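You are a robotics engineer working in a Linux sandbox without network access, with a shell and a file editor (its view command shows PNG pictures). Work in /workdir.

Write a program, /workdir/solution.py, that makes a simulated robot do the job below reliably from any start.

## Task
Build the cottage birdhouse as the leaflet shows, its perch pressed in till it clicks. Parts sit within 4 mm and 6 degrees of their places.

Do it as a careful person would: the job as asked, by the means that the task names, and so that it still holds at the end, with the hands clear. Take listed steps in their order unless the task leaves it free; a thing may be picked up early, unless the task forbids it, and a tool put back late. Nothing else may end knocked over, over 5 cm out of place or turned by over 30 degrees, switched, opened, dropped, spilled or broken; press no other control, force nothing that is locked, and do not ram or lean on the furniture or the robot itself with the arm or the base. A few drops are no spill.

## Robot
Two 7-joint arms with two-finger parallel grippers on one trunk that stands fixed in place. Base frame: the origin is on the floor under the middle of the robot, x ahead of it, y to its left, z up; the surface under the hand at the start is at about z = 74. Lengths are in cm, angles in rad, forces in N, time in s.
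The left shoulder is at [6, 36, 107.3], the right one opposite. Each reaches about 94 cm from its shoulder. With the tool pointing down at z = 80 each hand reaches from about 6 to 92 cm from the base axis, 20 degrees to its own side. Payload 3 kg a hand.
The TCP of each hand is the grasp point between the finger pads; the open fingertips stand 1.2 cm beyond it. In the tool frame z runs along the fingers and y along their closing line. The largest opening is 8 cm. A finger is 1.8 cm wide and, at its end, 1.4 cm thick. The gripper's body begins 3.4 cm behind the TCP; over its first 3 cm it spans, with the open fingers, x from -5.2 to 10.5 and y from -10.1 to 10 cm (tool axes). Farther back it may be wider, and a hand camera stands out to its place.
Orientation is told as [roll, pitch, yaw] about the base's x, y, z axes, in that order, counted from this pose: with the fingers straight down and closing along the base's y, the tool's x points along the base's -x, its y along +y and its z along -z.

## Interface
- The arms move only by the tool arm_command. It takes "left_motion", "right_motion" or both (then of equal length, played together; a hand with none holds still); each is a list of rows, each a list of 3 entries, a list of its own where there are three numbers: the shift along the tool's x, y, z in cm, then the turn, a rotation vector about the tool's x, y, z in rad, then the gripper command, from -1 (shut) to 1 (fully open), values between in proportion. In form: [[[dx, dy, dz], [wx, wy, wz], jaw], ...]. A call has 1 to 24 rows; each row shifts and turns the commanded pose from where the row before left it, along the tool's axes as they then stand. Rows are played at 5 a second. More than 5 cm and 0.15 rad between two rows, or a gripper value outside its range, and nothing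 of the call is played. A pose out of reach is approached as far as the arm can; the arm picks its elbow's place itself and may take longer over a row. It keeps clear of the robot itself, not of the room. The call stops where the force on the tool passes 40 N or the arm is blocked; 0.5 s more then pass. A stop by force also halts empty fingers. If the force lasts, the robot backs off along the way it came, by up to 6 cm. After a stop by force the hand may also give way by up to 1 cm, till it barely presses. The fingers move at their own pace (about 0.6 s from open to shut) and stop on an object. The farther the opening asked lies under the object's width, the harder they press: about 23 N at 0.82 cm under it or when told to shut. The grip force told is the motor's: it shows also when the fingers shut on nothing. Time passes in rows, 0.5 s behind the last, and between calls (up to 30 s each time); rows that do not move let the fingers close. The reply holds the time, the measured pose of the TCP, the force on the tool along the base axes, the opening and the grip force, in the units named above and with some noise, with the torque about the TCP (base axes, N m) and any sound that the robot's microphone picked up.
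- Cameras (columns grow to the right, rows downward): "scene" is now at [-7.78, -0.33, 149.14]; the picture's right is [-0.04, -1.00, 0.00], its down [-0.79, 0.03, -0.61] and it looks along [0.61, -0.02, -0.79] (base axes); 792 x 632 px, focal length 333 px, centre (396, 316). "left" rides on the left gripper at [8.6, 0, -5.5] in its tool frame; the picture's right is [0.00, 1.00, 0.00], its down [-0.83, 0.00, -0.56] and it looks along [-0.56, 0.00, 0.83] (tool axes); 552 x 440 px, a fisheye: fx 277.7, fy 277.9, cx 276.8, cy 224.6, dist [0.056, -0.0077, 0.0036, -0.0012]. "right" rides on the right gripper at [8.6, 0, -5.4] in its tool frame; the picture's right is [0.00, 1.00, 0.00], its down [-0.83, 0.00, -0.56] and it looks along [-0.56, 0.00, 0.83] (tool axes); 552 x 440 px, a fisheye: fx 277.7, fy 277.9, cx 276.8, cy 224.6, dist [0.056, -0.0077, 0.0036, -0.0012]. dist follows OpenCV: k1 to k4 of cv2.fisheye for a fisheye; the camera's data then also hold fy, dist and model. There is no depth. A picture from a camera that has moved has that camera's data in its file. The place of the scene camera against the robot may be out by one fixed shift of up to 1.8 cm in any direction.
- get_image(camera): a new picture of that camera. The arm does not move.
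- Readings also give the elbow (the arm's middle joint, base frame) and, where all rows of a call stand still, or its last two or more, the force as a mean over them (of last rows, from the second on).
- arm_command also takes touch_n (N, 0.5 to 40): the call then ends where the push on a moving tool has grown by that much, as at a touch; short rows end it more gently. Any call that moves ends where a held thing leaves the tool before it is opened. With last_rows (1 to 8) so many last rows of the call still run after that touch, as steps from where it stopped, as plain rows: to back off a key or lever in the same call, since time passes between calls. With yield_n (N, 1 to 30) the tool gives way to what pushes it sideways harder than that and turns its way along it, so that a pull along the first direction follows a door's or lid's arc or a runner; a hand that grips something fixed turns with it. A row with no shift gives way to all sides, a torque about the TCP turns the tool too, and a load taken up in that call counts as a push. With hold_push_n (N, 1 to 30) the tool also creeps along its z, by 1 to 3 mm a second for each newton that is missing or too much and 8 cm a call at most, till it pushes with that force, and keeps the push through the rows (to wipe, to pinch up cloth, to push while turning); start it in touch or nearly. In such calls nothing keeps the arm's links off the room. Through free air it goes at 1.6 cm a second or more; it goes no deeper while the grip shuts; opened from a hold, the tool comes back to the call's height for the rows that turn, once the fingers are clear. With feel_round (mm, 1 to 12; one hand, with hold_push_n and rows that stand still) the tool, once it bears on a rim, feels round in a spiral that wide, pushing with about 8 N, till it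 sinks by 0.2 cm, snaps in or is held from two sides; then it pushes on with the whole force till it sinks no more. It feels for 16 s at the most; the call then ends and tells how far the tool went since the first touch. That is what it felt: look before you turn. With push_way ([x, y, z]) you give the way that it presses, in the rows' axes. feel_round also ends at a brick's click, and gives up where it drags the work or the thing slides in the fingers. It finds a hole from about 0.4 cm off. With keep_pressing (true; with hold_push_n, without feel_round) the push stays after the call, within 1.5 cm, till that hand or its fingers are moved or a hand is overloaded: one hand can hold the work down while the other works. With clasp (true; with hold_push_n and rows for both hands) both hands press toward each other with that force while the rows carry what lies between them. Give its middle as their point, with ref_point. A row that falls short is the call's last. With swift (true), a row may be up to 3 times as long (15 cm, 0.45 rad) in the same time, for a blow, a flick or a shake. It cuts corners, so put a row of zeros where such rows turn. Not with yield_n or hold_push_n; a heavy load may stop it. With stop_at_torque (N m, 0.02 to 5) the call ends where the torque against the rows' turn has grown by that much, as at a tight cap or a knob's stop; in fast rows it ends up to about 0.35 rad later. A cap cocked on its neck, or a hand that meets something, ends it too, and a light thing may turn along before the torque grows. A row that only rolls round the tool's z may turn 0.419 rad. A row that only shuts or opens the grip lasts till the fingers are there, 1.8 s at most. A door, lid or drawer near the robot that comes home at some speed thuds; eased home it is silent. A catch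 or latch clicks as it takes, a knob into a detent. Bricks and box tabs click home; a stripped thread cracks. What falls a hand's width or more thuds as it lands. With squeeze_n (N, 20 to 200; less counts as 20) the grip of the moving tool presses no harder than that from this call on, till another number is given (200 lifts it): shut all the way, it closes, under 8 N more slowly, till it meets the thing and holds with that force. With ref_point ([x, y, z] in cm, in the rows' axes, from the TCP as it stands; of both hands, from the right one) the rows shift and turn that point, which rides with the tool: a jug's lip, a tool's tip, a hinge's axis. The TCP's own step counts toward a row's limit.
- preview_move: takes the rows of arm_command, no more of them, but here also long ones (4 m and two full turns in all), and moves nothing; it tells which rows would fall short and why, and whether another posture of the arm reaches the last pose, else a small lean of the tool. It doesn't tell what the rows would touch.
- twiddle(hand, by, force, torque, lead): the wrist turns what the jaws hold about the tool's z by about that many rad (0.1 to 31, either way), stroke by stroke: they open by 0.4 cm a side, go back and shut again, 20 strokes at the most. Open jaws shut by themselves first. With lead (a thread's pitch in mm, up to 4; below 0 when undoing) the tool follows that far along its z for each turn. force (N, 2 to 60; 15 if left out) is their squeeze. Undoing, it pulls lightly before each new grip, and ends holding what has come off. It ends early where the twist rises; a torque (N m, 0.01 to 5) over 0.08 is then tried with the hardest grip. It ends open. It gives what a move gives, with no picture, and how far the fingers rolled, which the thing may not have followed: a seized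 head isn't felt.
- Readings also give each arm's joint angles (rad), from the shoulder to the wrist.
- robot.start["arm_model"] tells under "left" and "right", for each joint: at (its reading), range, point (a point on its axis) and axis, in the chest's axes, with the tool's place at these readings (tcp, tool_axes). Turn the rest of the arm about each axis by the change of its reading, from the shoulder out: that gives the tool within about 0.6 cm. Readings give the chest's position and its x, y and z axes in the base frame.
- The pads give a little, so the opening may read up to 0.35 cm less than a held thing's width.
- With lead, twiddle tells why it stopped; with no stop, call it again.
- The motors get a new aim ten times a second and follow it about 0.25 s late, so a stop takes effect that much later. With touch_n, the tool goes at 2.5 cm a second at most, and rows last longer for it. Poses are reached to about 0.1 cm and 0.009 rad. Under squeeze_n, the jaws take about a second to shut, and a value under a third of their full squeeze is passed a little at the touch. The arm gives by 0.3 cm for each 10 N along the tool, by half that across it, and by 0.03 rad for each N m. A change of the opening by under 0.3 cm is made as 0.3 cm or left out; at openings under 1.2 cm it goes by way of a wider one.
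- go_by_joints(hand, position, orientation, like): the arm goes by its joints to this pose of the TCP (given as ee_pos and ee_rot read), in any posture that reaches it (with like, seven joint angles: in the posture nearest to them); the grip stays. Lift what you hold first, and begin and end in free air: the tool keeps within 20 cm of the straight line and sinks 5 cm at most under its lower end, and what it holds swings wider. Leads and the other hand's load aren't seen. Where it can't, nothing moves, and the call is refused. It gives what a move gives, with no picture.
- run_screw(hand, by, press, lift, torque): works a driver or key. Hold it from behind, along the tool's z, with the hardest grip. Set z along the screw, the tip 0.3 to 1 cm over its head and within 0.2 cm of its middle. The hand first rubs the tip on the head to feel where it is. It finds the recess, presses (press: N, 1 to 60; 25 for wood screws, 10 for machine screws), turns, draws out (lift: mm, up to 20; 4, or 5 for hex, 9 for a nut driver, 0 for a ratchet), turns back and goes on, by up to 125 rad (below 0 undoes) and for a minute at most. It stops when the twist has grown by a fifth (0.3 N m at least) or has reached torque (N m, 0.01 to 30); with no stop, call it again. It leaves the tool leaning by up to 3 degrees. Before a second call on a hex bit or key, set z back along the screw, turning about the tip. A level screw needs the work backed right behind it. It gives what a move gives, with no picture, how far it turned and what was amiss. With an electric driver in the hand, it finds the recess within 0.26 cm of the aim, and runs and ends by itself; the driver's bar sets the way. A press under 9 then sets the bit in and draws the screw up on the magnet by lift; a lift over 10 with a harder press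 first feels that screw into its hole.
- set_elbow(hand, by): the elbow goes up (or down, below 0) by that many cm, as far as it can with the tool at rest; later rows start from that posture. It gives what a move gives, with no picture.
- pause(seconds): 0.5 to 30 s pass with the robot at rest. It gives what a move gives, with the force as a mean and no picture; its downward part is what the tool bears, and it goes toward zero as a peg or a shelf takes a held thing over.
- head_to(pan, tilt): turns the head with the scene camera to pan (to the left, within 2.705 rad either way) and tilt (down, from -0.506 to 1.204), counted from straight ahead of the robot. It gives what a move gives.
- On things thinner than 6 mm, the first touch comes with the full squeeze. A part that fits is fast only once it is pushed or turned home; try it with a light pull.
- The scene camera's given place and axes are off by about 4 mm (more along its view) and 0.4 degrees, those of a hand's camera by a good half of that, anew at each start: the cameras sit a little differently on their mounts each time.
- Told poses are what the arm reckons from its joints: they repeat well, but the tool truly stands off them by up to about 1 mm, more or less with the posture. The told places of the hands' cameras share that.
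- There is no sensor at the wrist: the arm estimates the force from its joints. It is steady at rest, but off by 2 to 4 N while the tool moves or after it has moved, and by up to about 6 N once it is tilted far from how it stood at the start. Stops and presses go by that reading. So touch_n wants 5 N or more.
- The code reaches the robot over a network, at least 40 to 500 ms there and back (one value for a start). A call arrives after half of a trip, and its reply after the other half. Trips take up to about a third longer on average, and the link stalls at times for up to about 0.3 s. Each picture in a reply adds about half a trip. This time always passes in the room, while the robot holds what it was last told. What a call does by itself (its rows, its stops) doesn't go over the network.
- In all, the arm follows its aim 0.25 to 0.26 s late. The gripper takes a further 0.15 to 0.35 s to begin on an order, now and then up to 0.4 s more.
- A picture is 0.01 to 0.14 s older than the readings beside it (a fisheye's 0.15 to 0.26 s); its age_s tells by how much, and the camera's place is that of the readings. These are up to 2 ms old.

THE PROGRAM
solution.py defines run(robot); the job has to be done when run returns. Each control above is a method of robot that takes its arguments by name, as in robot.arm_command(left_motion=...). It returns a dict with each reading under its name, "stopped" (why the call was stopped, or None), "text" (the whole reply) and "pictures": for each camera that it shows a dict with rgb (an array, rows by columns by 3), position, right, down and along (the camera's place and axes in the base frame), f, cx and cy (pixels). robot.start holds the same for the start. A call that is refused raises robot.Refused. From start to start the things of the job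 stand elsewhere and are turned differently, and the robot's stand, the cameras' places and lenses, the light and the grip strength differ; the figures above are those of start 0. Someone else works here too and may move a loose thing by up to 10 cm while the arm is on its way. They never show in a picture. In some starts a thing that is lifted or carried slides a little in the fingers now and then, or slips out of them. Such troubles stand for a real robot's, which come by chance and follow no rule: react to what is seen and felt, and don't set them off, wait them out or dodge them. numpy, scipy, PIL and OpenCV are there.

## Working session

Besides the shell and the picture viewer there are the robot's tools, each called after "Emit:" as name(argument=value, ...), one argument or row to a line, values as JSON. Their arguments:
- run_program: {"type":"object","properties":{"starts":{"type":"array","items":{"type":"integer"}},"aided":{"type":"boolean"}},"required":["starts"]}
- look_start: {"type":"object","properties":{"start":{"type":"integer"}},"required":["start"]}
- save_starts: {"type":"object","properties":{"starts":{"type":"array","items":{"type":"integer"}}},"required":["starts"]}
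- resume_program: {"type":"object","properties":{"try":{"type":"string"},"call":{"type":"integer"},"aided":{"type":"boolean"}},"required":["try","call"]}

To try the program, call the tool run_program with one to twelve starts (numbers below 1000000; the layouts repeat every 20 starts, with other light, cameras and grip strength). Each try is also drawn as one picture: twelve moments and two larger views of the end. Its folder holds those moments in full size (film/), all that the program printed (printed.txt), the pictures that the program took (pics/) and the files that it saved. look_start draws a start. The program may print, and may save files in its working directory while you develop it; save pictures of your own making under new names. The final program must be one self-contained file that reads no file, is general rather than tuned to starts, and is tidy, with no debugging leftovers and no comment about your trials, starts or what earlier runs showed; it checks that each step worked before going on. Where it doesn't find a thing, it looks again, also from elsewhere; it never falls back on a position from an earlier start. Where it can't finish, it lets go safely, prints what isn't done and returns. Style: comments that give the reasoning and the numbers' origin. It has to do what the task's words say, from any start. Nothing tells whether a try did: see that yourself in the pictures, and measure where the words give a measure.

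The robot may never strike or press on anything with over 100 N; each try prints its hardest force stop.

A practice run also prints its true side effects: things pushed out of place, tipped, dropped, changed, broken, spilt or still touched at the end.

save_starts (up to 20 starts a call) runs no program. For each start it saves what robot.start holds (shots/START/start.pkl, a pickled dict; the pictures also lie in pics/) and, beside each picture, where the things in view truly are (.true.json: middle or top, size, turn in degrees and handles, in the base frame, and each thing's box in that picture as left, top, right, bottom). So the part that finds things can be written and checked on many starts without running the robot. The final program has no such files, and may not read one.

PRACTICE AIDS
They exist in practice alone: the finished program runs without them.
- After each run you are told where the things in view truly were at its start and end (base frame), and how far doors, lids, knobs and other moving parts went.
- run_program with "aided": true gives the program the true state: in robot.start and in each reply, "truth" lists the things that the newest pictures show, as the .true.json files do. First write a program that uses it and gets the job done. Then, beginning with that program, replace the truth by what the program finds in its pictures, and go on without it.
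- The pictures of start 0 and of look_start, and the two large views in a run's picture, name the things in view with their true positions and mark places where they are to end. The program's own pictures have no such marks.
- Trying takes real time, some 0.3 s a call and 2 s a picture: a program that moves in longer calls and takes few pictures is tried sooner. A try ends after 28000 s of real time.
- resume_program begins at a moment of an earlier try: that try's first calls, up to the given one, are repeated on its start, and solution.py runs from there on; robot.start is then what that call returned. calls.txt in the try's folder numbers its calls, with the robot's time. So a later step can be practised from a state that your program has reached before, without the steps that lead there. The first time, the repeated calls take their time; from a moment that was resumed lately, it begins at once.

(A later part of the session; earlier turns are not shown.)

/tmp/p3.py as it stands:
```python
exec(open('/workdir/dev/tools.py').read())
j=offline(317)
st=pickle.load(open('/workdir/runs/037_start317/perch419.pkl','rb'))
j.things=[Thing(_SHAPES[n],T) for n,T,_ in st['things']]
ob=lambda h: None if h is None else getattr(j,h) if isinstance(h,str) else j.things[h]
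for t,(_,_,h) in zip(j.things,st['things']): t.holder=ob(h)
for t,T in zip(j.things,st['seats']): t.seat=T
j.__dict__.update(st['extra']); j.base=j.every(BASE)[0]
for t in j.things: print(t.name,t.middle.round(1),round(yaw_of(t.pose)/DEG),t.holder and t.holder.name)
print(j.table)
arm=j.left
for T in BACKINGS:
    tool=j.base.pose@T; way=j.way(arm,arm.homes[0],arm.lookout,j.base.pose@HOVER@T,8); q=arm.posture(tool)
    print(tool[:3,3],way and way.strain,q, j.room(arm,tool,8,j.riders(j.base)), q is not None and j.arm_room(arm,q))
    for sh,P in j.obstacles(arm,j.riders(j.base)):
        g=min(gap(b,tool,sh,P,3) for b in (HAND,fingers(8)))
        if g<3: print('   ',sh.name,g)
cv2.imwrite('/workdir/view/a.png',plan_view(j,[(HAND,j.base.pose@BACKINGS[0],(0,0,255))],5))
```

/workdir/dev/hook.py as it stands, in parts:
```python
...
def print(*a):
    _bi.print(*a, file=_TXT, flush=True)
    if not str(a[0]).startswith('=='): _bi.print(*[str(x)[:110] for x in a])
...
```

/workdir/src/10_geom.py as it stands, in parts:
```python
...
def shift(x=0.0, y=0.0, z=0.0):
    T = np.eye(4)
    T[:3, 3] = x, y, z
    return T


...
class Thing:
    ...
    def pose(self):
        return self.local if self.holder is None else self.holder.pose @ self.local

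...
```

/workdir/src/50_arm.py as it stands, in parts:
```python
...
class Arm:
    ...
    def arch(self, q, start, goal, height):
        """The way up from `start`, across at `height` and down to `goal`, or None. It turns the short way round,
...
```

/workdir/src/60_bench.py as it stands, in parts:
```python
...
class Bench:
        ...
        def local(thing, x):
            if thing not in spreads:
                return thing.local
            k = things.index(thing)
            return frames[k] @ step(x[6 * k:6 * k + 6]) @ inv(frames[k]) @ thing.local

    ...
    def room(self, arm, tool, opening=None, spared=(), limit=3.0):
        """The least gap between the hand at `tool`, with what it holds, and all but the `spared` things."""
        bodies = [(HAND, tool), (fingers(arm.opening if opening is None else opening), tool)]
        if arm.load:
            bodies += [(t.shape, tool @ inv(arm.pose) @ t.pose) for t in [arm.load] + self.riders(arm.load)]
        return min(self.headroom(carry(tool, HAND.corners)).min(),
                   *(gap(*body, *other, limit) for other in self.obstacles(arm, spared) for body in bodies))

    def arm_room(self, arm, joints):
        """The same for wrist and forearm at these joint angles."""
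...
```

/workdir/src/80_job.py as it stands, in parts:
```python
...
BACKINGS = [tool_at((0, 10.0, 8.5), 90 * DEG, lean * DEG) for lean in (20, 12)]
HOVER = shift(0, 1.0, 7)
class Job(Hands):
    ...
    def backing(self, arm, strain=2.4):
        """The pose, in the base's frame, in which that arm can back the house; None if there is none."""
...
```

```bash
cd /workdir; cat >> /tmp/p3.py <<'E'
print('---')
def why(j,arm,goal,home=0):
    start=arm.lookout; low,high=sorted([start[2,3],goal[2,3]])
    out=[]
    for height in np.arange(min(high,low+8),124,4.0):
        a=arm.arch(arm.homes[home],start,goal,height)
        if a is None: out.append(None); continue
        rs=min(j.room(arm,T,8) for T,q in a.crossing); ar=min(j.arm_room(arm,q) for T,q in a.crossing)
        out.append((int(height),round(float(a.strain),1),round(float(rs),1),round(float(ar),1)))
    return out
b0=j.base.local.copy()
for d in ((0,0),(0,.1),(0,.7),(0,2),(0,4),(0,6)):
    j.base.local=shift(*d)@b0
    print(d,j.backing(arm) is not None)
    for T in BACKINGS:
        for h in range(5): print('   ',h,why(j,arm,j.base.pose@HOVER@T,h)[:3])
E
python3 /tmp/p3.py | sed -n '/---/,$p'; grep -n "site\|perch" runs/037_start317/log.txt | head -20;  grep -n "site" runs/037_start3*/log.txt
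```

```text
---
(0, 0) False
    0 [None, None, None]
    1 [None, None, None]
    2 [None, None, None]
    3 [None, None, None]
    4 [None, None, None]
    0 [(99, 1.8, 0.6, 3.0), (103, 1.8, 0.7, 3.0), (107, 1.8, 0.7, 3.0)]
    1 [(99, 2.3, 0.6, 3.0), (103, 2.3, 0.7, 3.0), (107, 2.4, 0.7, 3.0)]
    2 [None, None, None]
    3 [(99, 2.5, 0.6, 3.0), (103, 2.5, 0.7, 3.0), (107, 2.5, 0.7, 3.0)]
    4 [None, None, None]
(0, 0.1) True
    0 [None, None, None]
    1 [None, None, None]
    2 [None, None, None]
    3 [None, None, None]
    4 [None, None, None]
    0 [(99, 1.8, 0.6, 3.0), (103, 1.9, 0.7, 3.0), (107, 1.9, 1.2, 3.0)]
    1 [(99, 2.4, 0.6, 3.0), (103, 2.4, 0.7, 3.0), (107, 2.4, 1.2, 3.0)]
    2 [None, None, None]
    3 [(99, 2.5, 0.6, 3.0), (103, 2.5, 0.7, 3.0), (107, 2.6, 1.2, 3.0)]
    4 [None, None, None]
(0, 0.7) True
    0 [None, None, None]
    1 [None, None, None]
    2 [None, None, None]
    3 [None, None, None]
    4 [None, None, None]
    0 [(99, 1.8, 3.0, 3.0), (103, 1.8, 3.0, 3.0), (107, 1.8, 3.0, 3.0)]
    1 [(99, 2.4, 3.0, 3.0), (103, 2.4, 3.0, 3.0), (107, 2.4, 3.0, 3.0)]
    2 [None, None, None]
    3 [(99, 2.5, 3.0, 3.0), (103, 2.5, 3.0, 3.0), (107, 2.5, 3.0, 3.0)]
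    4 [None, None, None]
(0, 2) True
    0 [None, None, None]
    1 [None, None, None]
    2 [None, None, None]
    3 [None, None, None]
    4 [None, None, None]
    0 [(99, 1.7, 3.0, 3.0), (103, 1.7, 3.0, 3.0), (107, 1.7, 3.0, 3.0)]
    1 [(99, 2.2, 3.0, 3.0), (103, 2.2, 3.0, 3.0), (107, 2.2, 3.0, 3.0)]
    2 [None, None, None]
    3 [(99, 2.3, 3.0, 3.0), (103, 2.3, 3.0, 3.0), (107, 2.4, 3.0, 3.0)]
    4 [None, None, None]
(0, 4) True
    0 [(99, 2.0, 0.5, 3.0), (103, 2.0, 0.5, 3.0), (107, 2.0, 0.6, 3.0)]
    1 [(99, 2.6, 0.5, 3.0), (103, 2.6, 0.5, 3.0), (107, 2.6, 0.6, 3.0)]
    2 [None, None, None]
    3 [(99, 2.7, 0.5, 3.0), (103, 2.8, 0.5, 3.0), (107, 2.8, 0.6, 3.0)]
    4 [None, None, None]
    0 [(99, 0.0, 3.0, 3.0), (103, 1.2, 3.0, 3.0), (107, 1.7, 3.0, 3.0)]
    1 [(99, 0.3, 3.0, 3.0), (103, 1.7, 3.0, 3.0), (107, 2.2, 3.0, 3.0)]
    2 [None, None, None]
    3 [(99, 0.4, 3.0, 3.0), (103, 1.9, 3.0, 3.0), (107, 2.4, 3.0, 3.0)]
    4 [None, None, None]
(0, 6) True
    0 [(99, 1.7, 3.0, 3.0), (103, 1.7, 3.0, 3.0), (107, 1.8, 3.0, 3.0)]
    1 [(99, 2.3, 3.0, 3.0), (103, 2.3, 3.0, 3.0), (107, 2.3, 3.0, 3.0)]
    2 [None, None, None]
    3 [(99, 2.5, 3.0, 3.0), (103, 2.5, 3.0, 3.0), (107, 2.5, 3.0, 3.0)]
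    4 [None, None, None]
    0 [(99, 0.0, 3.0, 3.0), (103, 0.0, 3.0, 3.0), (107, 1.3, 3.0, 3.0)]
    1 [(99, 0.0, 3.0, 3.0), (103, 0.0, 3.0, 3.0), (107, 1.8, 3.0, 3.0)]
    2 [None, None, None]
    3 [(99, 0.0, 3.0, 3.0), (103, 0.2, 3.0, 3.0), (107, 2.0, 3.0, 3.0)]
    4 [None, None, None]
5:   . site [ 53. -13.] -90 ['perch']
6:   . plan perch right 3.4 0 [ 47.555 -22.112  75.601] 13 -135
7:   . locate 11 perch 0.86 0.94 [2.74 2.41 2.53 2.42 2.74 2.73 2.74 2.49 2.54 2.45 2.74 2.73] True
8:   . width perch 1.18 [-0.1 -0.2 -0.2] 23.9
9:   . locate 12 perch 0.99 0.01 [1.01 0.71 0.75 0.73 1.01 1.01 0.4  0.29 0.37 0.39 0.21 0.33] True
182:== perch call 416 clock 823.2 761.3 cpu 74
185:   . plan perch right 2.8 0 [ 42.169 -65.742  75.604] 45 0
186:   . locate 64 perch 0.86 0.19 [1.23 0.94 0.94 0.88 1.23 1.24 1.22 0.79 0.94 0.94 1.02 1.23] True
187:   . width perch 1.18 [-0.8  1.6 -1.6] 23.7
188:   . locate 65 perch 0.89 0.84 [2.56 1.57 1.92 2.15 1.57 2.57 2.56 2.26 2.28 2.25 2.56 2.57] True
189:   . plan perch right 2.6 0 [ 42.662 -63.261  75.6  ] 0 0
190:   . locate 66 perch 0.91 0.83 [2.57 2.22 2.23 2.22 2.52 2.57 2.57 2.22 2.23 2.22 2.52 2.57] True
191:   . width perch 1.18 [-1.5  1.2  0.2] 24.3
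192:   . locate 67 perch 0.87 0.86 [2.55 1.92 1.83 1.89 2.58 1.85 2.54 2.02 2.3  2.2  2.54 2.55] True
193:   . plan perch right 2.6 0 [ 45.361 -60.24   75.604] 0 0
194:   . locate 68 perch 0.88 0.82 [2.49 2.23 2.21 2.24 2.45 2.51 2.49 2.23 2.21 2.24 2.45 2.51] True
195:   . width perch 1.18 [-2.5  0.2 -0.9] 23.9
196:   . locate 69 perch 0.97 0.83 [2.64 2.01 2.28 1.61 1.86 2.61 2.62 2.21 2.2  2.25 2.64 2.61] True
197:perch: there is no way to take the perch
198:== perch call 474 clock 831.7 936.3 cpu 83
runs/037_start317/log.txt:5:   . site [ 53. -13.] -90 ['perch']
runs/037_start323/log.txt:5:   . site [55. -7.] -90 ['finch']
runs/037_start327/log.txt:5:   . site [55. -1.] -90 ['finch', 'perch']
```

```bash
cd /workdir; cat src/10_geom.py src/20_kit.py; grep -l "plan perch left" runs/0[23]*/log.txt
```

```text
"""Builds the cottage birdhouse in the order of its leaflet.

Every joint of the kit has about 0.5 mm of play a side, less than the arms and their cameras are good for as they
come. So each part is found by fitting a model of its edges to the hand cameras' pictures, is measured again in the
fingers together with its seat, and is then tried gently until it goes in.

Lengths are in cm, angles in rad, forces in N. Poses are 4 x 4 matrices in the robot's base frame.
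"""
import collections
import contextlib
import functools
import itertools

import cv2
import numpy as np
from scipy.spatial import ConvexHull
from scipy.spatial.distance import cdist
from scipy.spatial.transform import Rotation

_DBG = {}  #dbg
def dbg(*a): print('   .', *a)  #dbg
DEG = np.pi / 180
X, Y, Z = np.eye(3)
TABLE = 74.0                                 # height of the table's top, as the robot's description gives it
BLOCK = 2.2                                  # thickness of the base and of the racks


class Trouble(Exception):
    """A step did not work out; the message says how."""


class Lost(Trouble):
    """A thing is not where it was thought to be. It counts as lost till it has been found again."""

    def __init__(self, thing, how='is not where it should be'):
        super().__init__(f'the {thing.name} {how}')
        thing.lost = True


class OutOfReach(Trouble):
    """There is no way to take a thing as it lies."""


# ---------------------------------------------------------------------------------------------------------- poses

def shift(x=0.0, y=0.0, z=0.0):
    T = np.eye(4)
    T[:3, 3] = x, y, z
    return T


def turn(axis, angle=1.0):
    T = np.eye(4)
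    T[:3, :3] = cv2.Rodrigues(np.asarray(axis, float) * angle)[0]
    return T


def step(d):
    """The pose for six numbers: a shift and a rotation vector."""
    T = turn(d[3:6])
    T[:3, 3] = d[:3]
    return T


def rotvec(T):
    return Rotation.from_matrix(T[:3, :3]).as_rotvec()


def inv(T):
    U = np.eye(4)
    U[:3, :3] = T[:3, :3].T
    U[:3, 3] = -U[:3, :3] @ T[:3, 3]
    return U


def carry(T, points):
    return np.asarray(points, float) @ T[:3, :3].T + T[:3, 3]


def unit(v):
    return v / np.linalg.norm(v, axis=-1, keepdims=True)


def flat(x, y, z, yaw=0.0):
    """The pose of something that stands level."""
    return shift(x, y, z) @ turn(Z, yaw)


def frame(origin, axes):
    """The pose with this origin and these three axes, which may have been rounded."""
    T = shift(*origin)
    T[:3, :3] = Rotation.from_matrix(np.transpose(axes)).as_matrix()
    return T


def yaw_of(T):
    return np.arctan2(T[1, 0], T[0, 0])


def wrap(angle, period=2 * np.pi):
    return (angle + period / 2) % period - period / 2


def apart(A, B):
    """Distance and angle between two poses."""
    return np.linalg.norm(A[:3, 3] - B[:3, 3]), np.linalg.norm(rotvec(inv(A) @ B))


def within(points, bounds, margin):
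    return ((points > bounds[0] + margin) & (points < bounds[1] - margin)).all()


def about(point, T):
    """The turn T, made about a point."""
    return shift(*point) @ T @ shift(*-np.asarray(point, float))


def raised(T, height):
    return shift(z=height) @ T


def upright(T, like):
    """The pose with the place and the yaw of T, but tilted as `like` is."""
    U = turn(Z, yaw_of(T @ inv(like))) @ like
    U[:3, 3] = T[:3, 3]
    return U


DOWN = np.diag([-1.0, 1.0, -1.0, 1.0])       # the tool's axes with the fingers down and closing along y


def tool_at(point, yaw, lean=0.0):
    """A tool pose. The camera trails the heading `yaw`; with a positive `lean` the wrist leans toward that heading,
    which lifts the camera and makes it look more steeply down."""
    return flat(*point, yaw) @ turn(Y, lean) @ DOWN


# --------------------------------------------------------------------------------------------------------- shapes

def box(x0, x1, y0, y1, z0, z1):
    return np.array(list(itertools.product((x0, x1), (y0, y1), (z0, z1))), float)


def ring(radius, n=32):
    a = (np.arange(n) + 0.5) * 2 * np.pi / n
    return radius * np.column_stack([np.cos(a), np.sin(a)])


def rectangle(w, h):
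    return np.array([[-w, -h], [w, -h], [w, h], [-w, h]]) / 2


def prism(outline, z0, z1):
    return np.array([[x, y, z] for x, y in outline for z in (z0, z1)], float)


def plate(outline, y0, y1):
    """An outline in x and z, drawn out along y."""
    return prism(outline, y0, y1)[:, [0, 2, 1]]


def ellipsoid(middle, radii):
    rings = [[*(p * np.cos(a)), np.sin(a)] for a in np.linspace(-1.4, 1.4, 9) for p in ring(1.0, 20)]
    return np.array(rings) * radii + middle


def along(a, b, spacing):
    """Points spread over a segment, clear of its ends, where edges round off in a picture."""
    length = np.linalg.norm(b - a)
    n = max(int(round(length / spacing)), min(int(length / 0.11), 6), 1)       # short edges have to count, too
    return a + (b - a) * ((np.arange(n) + 0.5) / n)[:, None]


class Solid:
    """A convex solid, given by its corners and kept as the planes that bound it."""

    def __init__(self, corners):
        self.hull = ConvexHull(corners)
        self.corners = np.asarray(corners, float)
        planes = np.unique(self.hull.equations.round(6), axis=0)
        self.normals, self.offsets = planes[:, :3], planes[:, 3]

    def distance(self, points):
        """Signed distance; off an edge or corner it is too small, which errs on the safe side."""
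        return (points @ self.normals.T + self.offsets).max(axis=1)

    def hides(self, eye, points, grow):
        """Which of the sight lines from `eye` to the points pass through the solid, grown by `grow`?"""
        start = self.normals @ eye + self.offsets - grow
        rate = (points - eye) @ self.normals.T
        rate[np.abs(rate) < 1e-9] = 1e-9
        t = -start / rate
        enters = np.where(rate < 0, t, 0.0).max(axis=1)
        leaves = np.where(rate > 0, t, 1.0).min(axis=1)
        return np.maximum(enters, 0.0) < np.minimum(leaves, 1.0)

    def edges(self):
        """Each edge as its two ends and the normals of the faces that meet there."""
        hull = self.hull
        for i, j in ((i, j) for i in range(len(hull.simplices)) for j in hull.neighbors[i] if i < j):
            n1, n2 = hull.equations[i, :3], hull.equations[j, :3]
            if n1 @ n2 < 0.9999:
                a, b = np.intersect1d(hull.simplices[i], hull.simplices[j])
                yield self.corners[a], self.corners[b], n1, n2


class Shape:
    """A kind of thing, made of convex solids, with points on its edges for fitting it to pictures.

    `tones` names, for all solids or for each, picture channels in which it is brighter than what lies round it.
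    Each of the `marks` is a loop drawn on a face: (pose of that face, outline, channel, +1 if the inside is the
    brighter, else -1). `colour` is what it is sought by, `turns` leave it the same, `extras` are solids without edges.
    """

    def __init__(self, name, solids, tones=None, marks=(), colour=None, turns=(np.eye(4),), extras=(), spacing=0.25):
        self.name, self.turns = name, turns
        self.solids = [Solid(s) for s in (*solids, *extras)]
        self.corners = np.vstack([*solids, *extras])
        self.middle = (self.corners.min(axis=0) + self.corners.max(axis=0)) / 2
        self.radius = np.linalg.norm(self.corners - self.middle, axis=1).max()
        self.patches = [(colour, solids)]    # its colours, the hindmost first
        self.rests = [self.resting(np.eye(4))]                     # how it lies on the table, but for place and yaw
        self.falls = []                      # and how else it may lie after a fall
        self.yaws = np.arange(0, 360 / len(turns), 15) * DEG
        self.grasps, self.handles, self.stock = [], [], []
        self.mistakes = []                   # turns that leave it so much the same that they pass from afar
        rows, channels = [], []
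        for solid, tone in zip(self.solids, [tones] * len(solids) if isinstance(tones, str) else tones or ()):
            for a, b, n1, n2 in solid.edges():
                points = along(a, b, spacing)
                for other in self.solids:
                    if other is not solid:   # where two solids join there is no edge to see
                        for nudge in (n1 - n2, n2 - n1):
                            points = points[other.distance(points + 0.02 * nudge) > 0]
                rows += [[*p, *(b - a), *n1, *n2, 0] for p in points]
                channels += [tone] * len(points)
        for face, outline, channel, sign in marks:
            loop = carry(face, np.column_stack([outline, np.zeros(len(outline))]))
            for a, b in zip(loop, np.roll(loop, -1, axis=0)):
                points = along(a, b, spacing)
                rows += [[*p, *(b - a), *face[:3, 2], *np.cross(b - a, face[:3, 2]), sign] for p in points]
                channels += [channel] * len(points)
        rows = np.array(rows).reshape(-1, 13)
        self.points, self.face1, self.mark = rows[:, 0:3], rows[:, 6:9], rows[:, 12]
        self.tangent, self.face2 = unit(rows[:, 3:6]), unit(rows[:, 9:12])
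        self.tones = np.array(channels)

    def resting(self, T):
        return raised(T, TABLE - carry(T, self.corners)[:, 2].min())

    def skin(self):
        """Points all over the surface, for asking how near it comes to something else."""
        spacing, points = np.clip(self.radius / 12, 0.5, 1.2), []
        for solid in self.solids:
            for a, b, c in solid.corners[solid.hull.simplices]:
                n = int(np.ceil(max(np.linalg.norm(e) for e in (b - a, c - a, c - b)) / spacing))
                points += [a + (b - a) * i / n + (c - a) * j / n for i in range(n + 1) for j in range(n + 1 - i)]
        points = np.array(points)
        return np.vstack([points[np.unique(np.round(points / (0.8 * spacing)), axis=0, return_index=True)[1]],
                          self.corners])

    def distance(self, points, limit):
        """The least distance of the points from the shape, as far as that is under `limit`."""
        low, high = self.corners.min(axis=0) - limit, self.corners.max(axis=0) + limit
        points = points[((points > low) & (points < high)).all(axis=1)]
        return min([limit] + [s.distance(points).min() for s in self.solids if len(points)])

    def hides(self, eye, points, grow):
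        return np.any([s.hides(eye, points, grow) for s in self.solids], axis=0)


def gap(shape, pose, other, other_pose, limit):
    """The room between two shapes, as far as that is under `limit`."""
    if np.linalg.norm(carry(pose, shape.middle) - carry(other_pose, other.middle)) > shape.radius + other.radius + limit:
        return limit
    T = inv(other_pose) @ pose
    return min(other.distance(carry(T, shape.skin), limit), shape.distance(carry(inv(T), other.corners), limit))


def levelled(shape, pose):
    """The nearest pose in which the shape lies on the table, the base or a rack. If that is 5 mm off or more, it leans
    on something, and the pose is left as it is."""
    poses = [flat(*pose[:2, 3], height, yaw_of(pose @ inv(rest @ T))) @ rest @ T
             for rest in shape.rests + shape.falls for T in shape.turns for height in (0, BLOCK)]
    errors = [np.abs(carry(T - pose, shape.corners)).max() for T in poses]
    return poses[np.argmin(errors)] if min(errors) < 0.5 else pose


def leans(shape, pose):
    return levelled(shape, pose) is pose


# A way to hold a thing: the tool's pose in its frame, its width there, the opening to come with, how much worse it is.
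Grasp = collections.namedtuple('Grasp', 'tool width opening cost', defaults=(0,))


class Thing:
    """Something in the room. Its pose is kept in the frame of its holder: the base, an arm, or the room (None)."""

    def __init__(self, shape, local, holder=None):
        self.shape, self.name, self.local, self.holder = shape, shape.name, local, holder
        self.seat = local                    # where it belongs in its holder
        self.origin = self.goal = None       # once it is picked up: the pose that it had, and the one it is to have
        self.lost = self.sought = False      # whether it has to be sought, and whether it has just been

    @property
    def pose(self):
        return self.local if self.holder is None else self.holder.pose @ self.local

    @property
    def middle(self):
        return carry(self.pose, self.shape.middle)

    @property
    def carrier(self):
        """What holds its holder."""
        return getattr(self.holder, 'holder', None)

    def put(self, pose, holder=None):
        self.local, self.holder = pose if holder is None else inv(holder.pose) @ pose, holder


# -------------------------------------------------------------------------------------------------------- the kit
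# All sizes were measured in close pictures of the parts.

FRONT = turn(X, 90 * DEG)                    # a face that looks along -y, with its outline in x and z
SLOPE = np.tan(40 * DEG)                     # pitch of the gables and the roof
HALF_TURNS, QUARTER_TURNS, ANY_TURN = ([turn(Z, 2 * np.pi * k / n) for k in range(n)] for n in (2, 4, 12))

# The base, about the middle of its top. Its front, with the cake and the fences, is toward -y.
HOUSE = shift(0, 2.5, 0)                     # middle of the house and of the nest's hole
CAKE_HOLE = shift(0, -7.7, 0)
SOCKETS = [shift(x, y, 0) for y in (7.5, -2.5) for x in (5.5, -5.5)]
SLOTS = [shift(x, -8.3, 0) for x in (6.0, -6.0)]
BASE = Shape('base', [box(-10, 10, -10.3, 10.3, -BLOCK, 0)], marks=[
    (np.eye(4), rectangle(20, 20.6), 'G', 1), (HOUSE, ring(2.29, 48), 'G', -1), (CAKE_HOLE, ring(1.59, 36), 'G', -1),
    *[(T, rectangle(1.3, 1.3), 'G', -1) for T in SOCKETS], *[(T, rectangle(6.1, 0.7), 'G', -1) for T in SLOTS]],
    colour='green')
# It is too wide for the jaws, so they reach into its two round holes and hold the wood between them.
BASE.grasps = [Grasp(tool_at((0, -3.05, 0.05), yaw), 6.56, 7.9) for yaw in (0, np.pi)]

# The cake and the plug, about the middle of their feet. The fingertips stay above the depth of their holes.
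WELL = 1.4


def stub(radius):
    """A cylinder 3 cm high with chamfers of 1 mm."""
    return [np.vstack([prism(ring(radius), 0.1, 2.9), prism(ring(radius - 0.1), 0, 3)])]


CAKE = Shape('seed cake', stub(1.5), 'yellow warm', [(shift(z=3), ring(1.12), 'white', 1)], turns=ANY_TURN, spacing=0.15)
CAKE.patches = [('yellow', [prism(ring(1.5, 12), 0, 3)]), ('seed', [prism(ring(1.3, 12), 2.9, 3)])]
CAKE.grasps = [Grasp(tool_at((0, 0, 2.85), 0), 3.0, 4.6)]
PLUG = Shape('nest plug', stub(2.2), 'warm', [(shift(z=3), ring(1.92), 'R', -1)], turns=ANY_TURN)
PLUG.patches = [('cork', [prism(ring(2.2, 12), 0, 3)]), ('peat', [prism(ring(1.8, 12), 2.9, 3)])]
PLUG.grasps = [Grasp(tool_at((0, 0, 2.85), 0), 4.4, 6.0)]

# A post, about the middle of its shoulder: a core that runs on as the tenon, and four ribs with grooves between.
POST_TOP, TENON = 10.6, 1.2
POST = Shape('corner post', [box(-0.6, 0.6, -0.6, 0.6, -TENON, POST_TOP)] + [
    box(0.35 * x, 1.1 * x, 0.35 * y, 1.1 * y, 0, POST_TOP) for x in (-1, 1) for y in (-1, 1)],
    'white', colour='white', turns=QUARTER_TURNS)
POST.grasps = [Grasp(tool_at((0, 0, POST_TOP - 1.5), 0), 2.2, 3.6)]

# The walls, about the middle of their feet, with their faces toward -y and +y.
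PEAK = 16.2


def wall(half, *top):
    """A wall's plate, from half its width and the right half of its top. Its lower corners are chamfered."""
    side = [(half - 0.2, 0), (half, 0.2), *top]
    return plate(side + [(-x, z) for x, z in side], -0.3, 0.3)


GABLE_PLATE = wall(4.85, (4.85, PEAK - 4.85 * SLOPE), (0, PEAK))
GABLE = Shape('gable wall', [GABLE_PLATE], 'blue', colour='blue', turns=HALF_TURNS)
GABLE.grasps = [Grasp(tool_at((0, 0, PEAK - 2.1), 0), 0.6, 2.6)]
BOSS = shift(0, -1.2, 6.0)                   # mouth of the perch's hole, in the boss on the entrance wall
ENTRANCE = Shape('entrance wall', [GABLE_PLATE, carry(BOSS, plate(ring(1.0, 20), 0, 1.0))], ['blue', 'R'],
                 [(BOSS @ FRONT, ring(0.35, 12), 'R', -1)])
ENTRANCE.patches = [('blue', [GABLE_PLATE])]
ENTRANCE.grasps = [Grasp(T @ GABLE.grasps[0].tool, 0.6, 2.6) for T in HALF_TURNS]
WINDOW = Shape('window wall', [wall(4.35, (4.35, 11))], 'blue', colour='blue', turns=HALF_TURNS)
# Next to the taller entrance wall in the rack, the hand's body has to lie along the slope of that wall's gable.
WINDOW.grasps = [Grasp(tool_at((0, 0, 9.7), 0), 0.6, 2.6),
                 Grasp(tool_at((-2.2, 0, 10.9), 0, -40 * DEG), 0.6, 2.6, cost=2),
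                 Grasp(tool_at((2.2, 0, 10.9), 0, 40 * DEG), 0.6, 2.6, cost=4)]

# A fence, likewise. Held by its edges it faces the camera; the lean keeps the hand's body off the perch, and
# the inner finger stays 3 mm above the cake.
SLOT_DEPTH = 1.4
PICKET = np.array([(-0.525, 1.8), (0.525, 1.8), (0.525, 5.1), (0, 5.7), (-0.525, 5.1)])
FENCE = Shape('picket fence', [plate(PICKET + (x, 0), -0.3, 0.3) for x in (-2.475, -0.825, 0.825, 2.475)] + [
    np.vstack([box(-3, 3, -0.3, 0.3, 0.1, 1.85), box(-3, 3, -0.2, 0.2, 0, 0.1)])], 'white', colour='white',
    turns=HALF_TURNS, extras=[box(-2.9, 2.9, -0.15, 0.15, 3.8, 4.5)], spacing=0.2)
FENCE.grasps = [Grasp(tool_at((0, 0, 4.8), 90 * DEG, -lean * DEG), 6.0, 7.2, cost=abs(lean - 20) / 5)
                for lean in (20, 28)]

# The perch, about the middle of its shoulder, with the tenon toward +y. It is eight-sided, and both its ends are
# chamfered. The hand has to lean back from the wall so that its camera clears the gable; the pads' lowest corners then
# come to 0.12 above the table.
PERCH_HALF, PERCH_TENON = 0.6, 0.8
PERCH = Shape('perch', [np.vstack([plate(ring(r, n), y0 + a, y1 - b), plate(ring(r - a - b, n), y0, y1)])
                        for r, n, y0, y1, a, b in ((0.65, 8, -3.8, 0, 0.16, 0), (0.35, 16, -0.1, PERCH_TENON, 0, 0.15))],
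              'R warm dark', colour='wood', spacing=0.15)
PERCH.grasps = [Grasp(tool_at((0, -2.4, 1.0), -90 * DEG, 45 * DEG), 1.2, 2.8)]
# Just to move it, the hand comes straight down; near its own root the arm reaches the table only with a leaning hand.
# Each lean is given with the TCP's height over the table that leaves 0.15 under the pads, and with its cost.
LEANS = [(0, 1.35, 0), (25 * DEG, 1.6, 2), (-25 * DEG, 1.6, 2)]
PERCH.handles = [Grasp(tool_at((0, y, height - PERCH_HALF), (yaw + half) * DEG, lean), width, width + 1.5, cost + extra)
                 for half in (0, 180) for lean, height, extra in LEANS
                 for y, yaw, width, cost in ((-1.9, 90, 1.2, 0), (-1.5, 0, 4.6, 2))]

# The roof, about the hole in the top of its ridge, which runs along y.
ROOF_HIGH, ROOF_THICK = 10.0, 2.65           # from the ridge's top to the eaves, and to the top of the hollow under it
RIDGE = box(-0.9, 0.9, -7.5, 7.5, -2.45, 0)
SLABS = [plate([(0, -ROOF_THICK), (8.45 * s, -ROOF_HIGH), (8.9 * s, -9.45), (0, -1.7)], -7.5, 7.5) for s in (-1, 1)]
ROOF = Shape('roof', [RIDGE, *SLABS], ['white', 'red', 'red'], [(np.eye(4), ring(0.35, 12), 'G', -1)], turns=HALF_TURNS)
ROOF.patches = [('red', SLABS), ('white', [RIDGE])]
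ROOF.grasps = [Grasp(tool_at((0, 0, -0.6), 90 * DEG), 1.8, 3.4)]

# The finch, about the foot of its collar, with its head toward +x and its peg toward -z.
PEG = 1.3
FINCH_BODY = [ellipsoid((0, 0, 1.85), (1.78, 1.04, 1.22)), ellipsoid((1.35, 0, 3.35), (0.82, 0.82, 0.82)),
              ellipsoid((-2.05, 0, 2.65), (1.0, 0.45, 0.36))]
FINCH = Shape('finch', FINCH_BODY + [prism(ring(0.7, 16), 0, 0.8), prism(ring(0.3, 12), -PEG, 0.1)],
              ['yellow unblue'] * 3 + ['R unblue'] * 2, spacing=0.15)
FINCH.patches = [('yellow', FINCH_BODY)]
# It lies on a flank and is held from head to tail, at its longest: the jaws squeeze it out if they are 5 mm off that.
# A hand that leans toward its back by 45 degrees has it upright when it leans the other way.
ON_FLANK = [turn(X, roll * DEG) for roll in (90, -90)]
FINCH.grasps = [Grasp(shift(-0.35, 0, 2.45) @ inv(T) @ tool_at((0, -0.2 * side, 0.7), -90 * side * DEG, 45 * DEG),
                      4.75, 6.4) for T, side in zip(ON_FLANK, (1, -1))]
# If it has come to rest on breast and peg, it is held by its flanks, and the hand halves that tilt.
ON_BREAST = turn(Y, 63 * DEG)
FINCH.grasps.append(Grasp(tool_at((0, 0, 1.95), 0, -32 * DEG), 1.8, 3.4))
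# Just to move it, it may also be held from peg to back.
FINCH.handles = [Grasp(shift(*point) @ inv(T) @ tool_at((0, 0, height - 0.9), (yaw + half) * DEG, lean),
                       width, width + 1.6, cost + extra)
                 for half in (0, 180) for lean, height, extra in LEANS for point, turns, yaw, width, cost in (
                     ((-0.35, 0, 2.45), ON_FLANK, 90, 4.75, 0), ((-0.1, 0, 1.15), ON_FLANK, 0, 4.9, 2),
                     ((-0.2, 0, 2.1), [ON_BREAST], 0, 1.8, 0)) for T in turns]
# Once it stands on the ridge it is turned from above, by its flanks.
FINCH_TWIST = [Grasp(tool_at((0, 0, 2.3), yaw), 1.8, 3.4) for yaw in (0, np.pi)]

# The room that the finished house takes up, in the base's frame.
HOUSE_SPACE = Shape('house', [BASE.corners, box(-9, 9, -9, 10, 0, 19)])

FINCH.rests = [raised(T, TABLE + 0.9) for T in ON_FLANK] + [raised(ON_BREAST, TABLE + 1.1)]
BASE.mistakes = QUARTER_TURNS[1:]
FINCH.mistakes = [about((0, 0, 1.85), turn(axis, np.pi)) for axis in (X, Y, Z)]
PERCH.mistakes = [about((0, y, 0), turn(Z, np.pi)) for y in (-1.2, -1.5, -1.8)] + [shift(y=0.6), shift(y=-0.6)]
CAKE.mistakes = PLUG.mistakes = [about((0, 0, 1.5), turn(Y, np.pi))]
POST.mistakes = [about((0, 0, POST_TOP / 2), turn(Y, np.pi))]
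# The sides on which each part may lie after a fall, as quarter turns from upright.
for part, tumbles in ((CAKE, (Y, 2 * Y)), (PLUG, (Y, 2 * Y)), (POST, (Y, 2 * Y)), (FENCE, (X, Y)),
                      (WINDOW, (X, Y, 2 * Y)), (GABLE, (X, Y)), (ENTRANCE, (-X, X, Y, -Y))):
    part.falls = [part.resting(turn(axis, 90 * DEG)) for axis in tumbles]


def rack(name, outline, stock):
    """A wooden rack, about its middle on the table, with the (shape, pose) of each part that stands in it."""
    block = box(*outline, 0, BLOCK)
    shape = Shape(name, [block], marks=[(shift(z=BLOCK), np.array(outline)[[[0, 2], [1, 2], [1, 3], [0, 3]]], 'R', 1)])
    shape.patches = [('rack', [block]), (stock[0][0].patches[0][0], [carry(T, part.corners) for part, T in stock])]
    shape.stock = stock
    return shape


POST_RACK = rack('rack of the posts', (-2.5, 2.5, -11.5, 11.5), [
    (POST, shift(0, y, 2.1)) for y in (-8.7, -2.9, 2.9, 8.7)])
WALL_RACK = rack('rack of the walls', (-6.1, 6.1, -11.5, 11.5), [
    (part, shift(0, y, 0.8)) for part, y in ((WINDOW, -9), (WINDOW, -3), (ENTRANCE, 3), (GABLE, 9))])
FENCE_RACK = rack('rack of the fences', (-4.15, 10.7, -4.75, 4.75), [(FENCE, shift(0, y, 0.6)) for y in (-2.6, 2.6)])
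FENCE_RACK.mistakes = HALF_TURNS[1:]

# The leaflet faces the robot and leans back from its foot by 30 degrees. The table stands square to the robot.
LEAFLET = Shape('leaflet', [prism([(0, 0), (15, 0), (15, 27), (0, 0.5)], -21, 21)[:, [2, 0, 1]]], colour='white')
LEAFLET.yaws = np.array([-100, -90, -80]) * DEG
TABLE_SIZE = (72, 126)

# The hand, in the tool's frame (z along the fingers): body, the box on one side, camera and its stalk, wrist.
HAND_SOLIDS = [np.vstack([box(-1.9, 1.9, -10.1, 10.1, -11.2, -3.4), box(-3.2, 3.2, -3.2, 3.2, -11.2, -9.0)]),
               box(-5.2, -2.5, -1.8, 1.8, -8.5, -4.8),
               plate([(7.4, -6.7), (9.7, -5.2), (11.4, -7.3), (9.2, -8.9)], -1.5, 1.5),
               plate([(2.5, -9.4), (8.5, -7.0), (8.5, -8.2), (2.5, -10.6)], -0.6, 0.6),
               prism(ring(5.0, 12), -26, -11.2)]
HAND, PALM = Shape('hand', HAND_SOLIDS), Shape('palm', HAND_SOLIDS[:1])


@functools.lru_cache(maxsize=None)
def fingers(opening):
    """Each finger is a straight end with the pad, and a root that slants outward."""
    end = box(-0.9, 0.9, 0, 1.4, -1.0, 1.2)
    root = np.vstack([box(-0.95, 0.95, 0.7, 1.5, -1.0, -0.9), box(-1.05, 1.05, 1.0, 2.65, -3.5, -3.0)])
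    return Shape('fingers', [(s + [0, opening / 2, 0]) * [1, side, 1] for side in (-1, 1) for s in (end, root)])


def handles(shape, points, yaws, width, back, slant=45):
    """Ways to hold a shape only to move it: at each point from all round the closing line, square and at a `slant`,
    as far as the hand's body clears it. The TCP stays `back` short of the point, to keep the fingertips off the table."""
    tools = [tool_at(point, yaw * DEG, (side + lean) * DEG) @ shift(z=-back)
             for point in points for yaw in yaws for side in (0, 90, 180, 270) for lean in (0, slant)]
    return [Grasp(T, width, min(width + 1.6, 7.4)) for T in tools if gap(HAND, T, shape, np.eye(4), 1) > 0.3]


# A hand that leans first one way and then the other gives a thing a quarter turn. Close to the table it can lean toward
# its camera by 36 degrees only, so it leans the other way by 54.
CAKE.handles = CAKE.grasps + handles(CAKE, [(0, 0, 1.5)], [0], 3.0, 0.8, 54)
PLUG.handles = PLUG.grasps + handles(PLUG, [(0, 0, 1.5)], [0], 4.4, 0.8, 54)
POST.handles = handles(POST, [(0, 0, z) for z in (POST_TOP - 2, 6, 2)], [0], 2.2, 0.75)
FENCE.handles = FENCE.grasps + [grasp for back in (1.8, 1.0) for grasp in handles(FENCE, [(0, 0, 3.0)], [90], 6.0, back)]
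FENCE.handles += handles(FENCE, [(0.825, 0, 3.6)], [0], 0.6, 0.5)
# Lying flat, it can also be held from its foot to the tip of a picket.
FENCE.handles += [Grasp(shift(0.825, 0, 2.85) @ turn(X, roll * DEG) @ tool_at((0, 0, 1.0), yaw), 5.7, 7.2, 2)
                  for roll in (90, -90) for yaw in (0, np.pi)]
for part, half, eaves, yaws in ((WINDOW, 4.35, 11, [0]), (GABLE, 4.85, 12, [0]), (ENTRANCE, 4.85, 12, [0, 180])):
    rim = [(side * (half - 1.4), 0, z) for side in (-1, 1) for z in (eaves - 1.4, eaves / 2, 1.4)]
    part.handles = part.grasps + handles(part, rim, yaws, 0.6, 0)
runs/028_start122/log.txt
runs/029_start201/log.txt
runs/029_start203/log.txt
runs/029_start208/log.txt
runs/030_start201/log.txt
runs/030_start219/log.txt
runs/030_start222/log.txt
runs/033_start241/log.txt
runs/033_start242/log.txt
```

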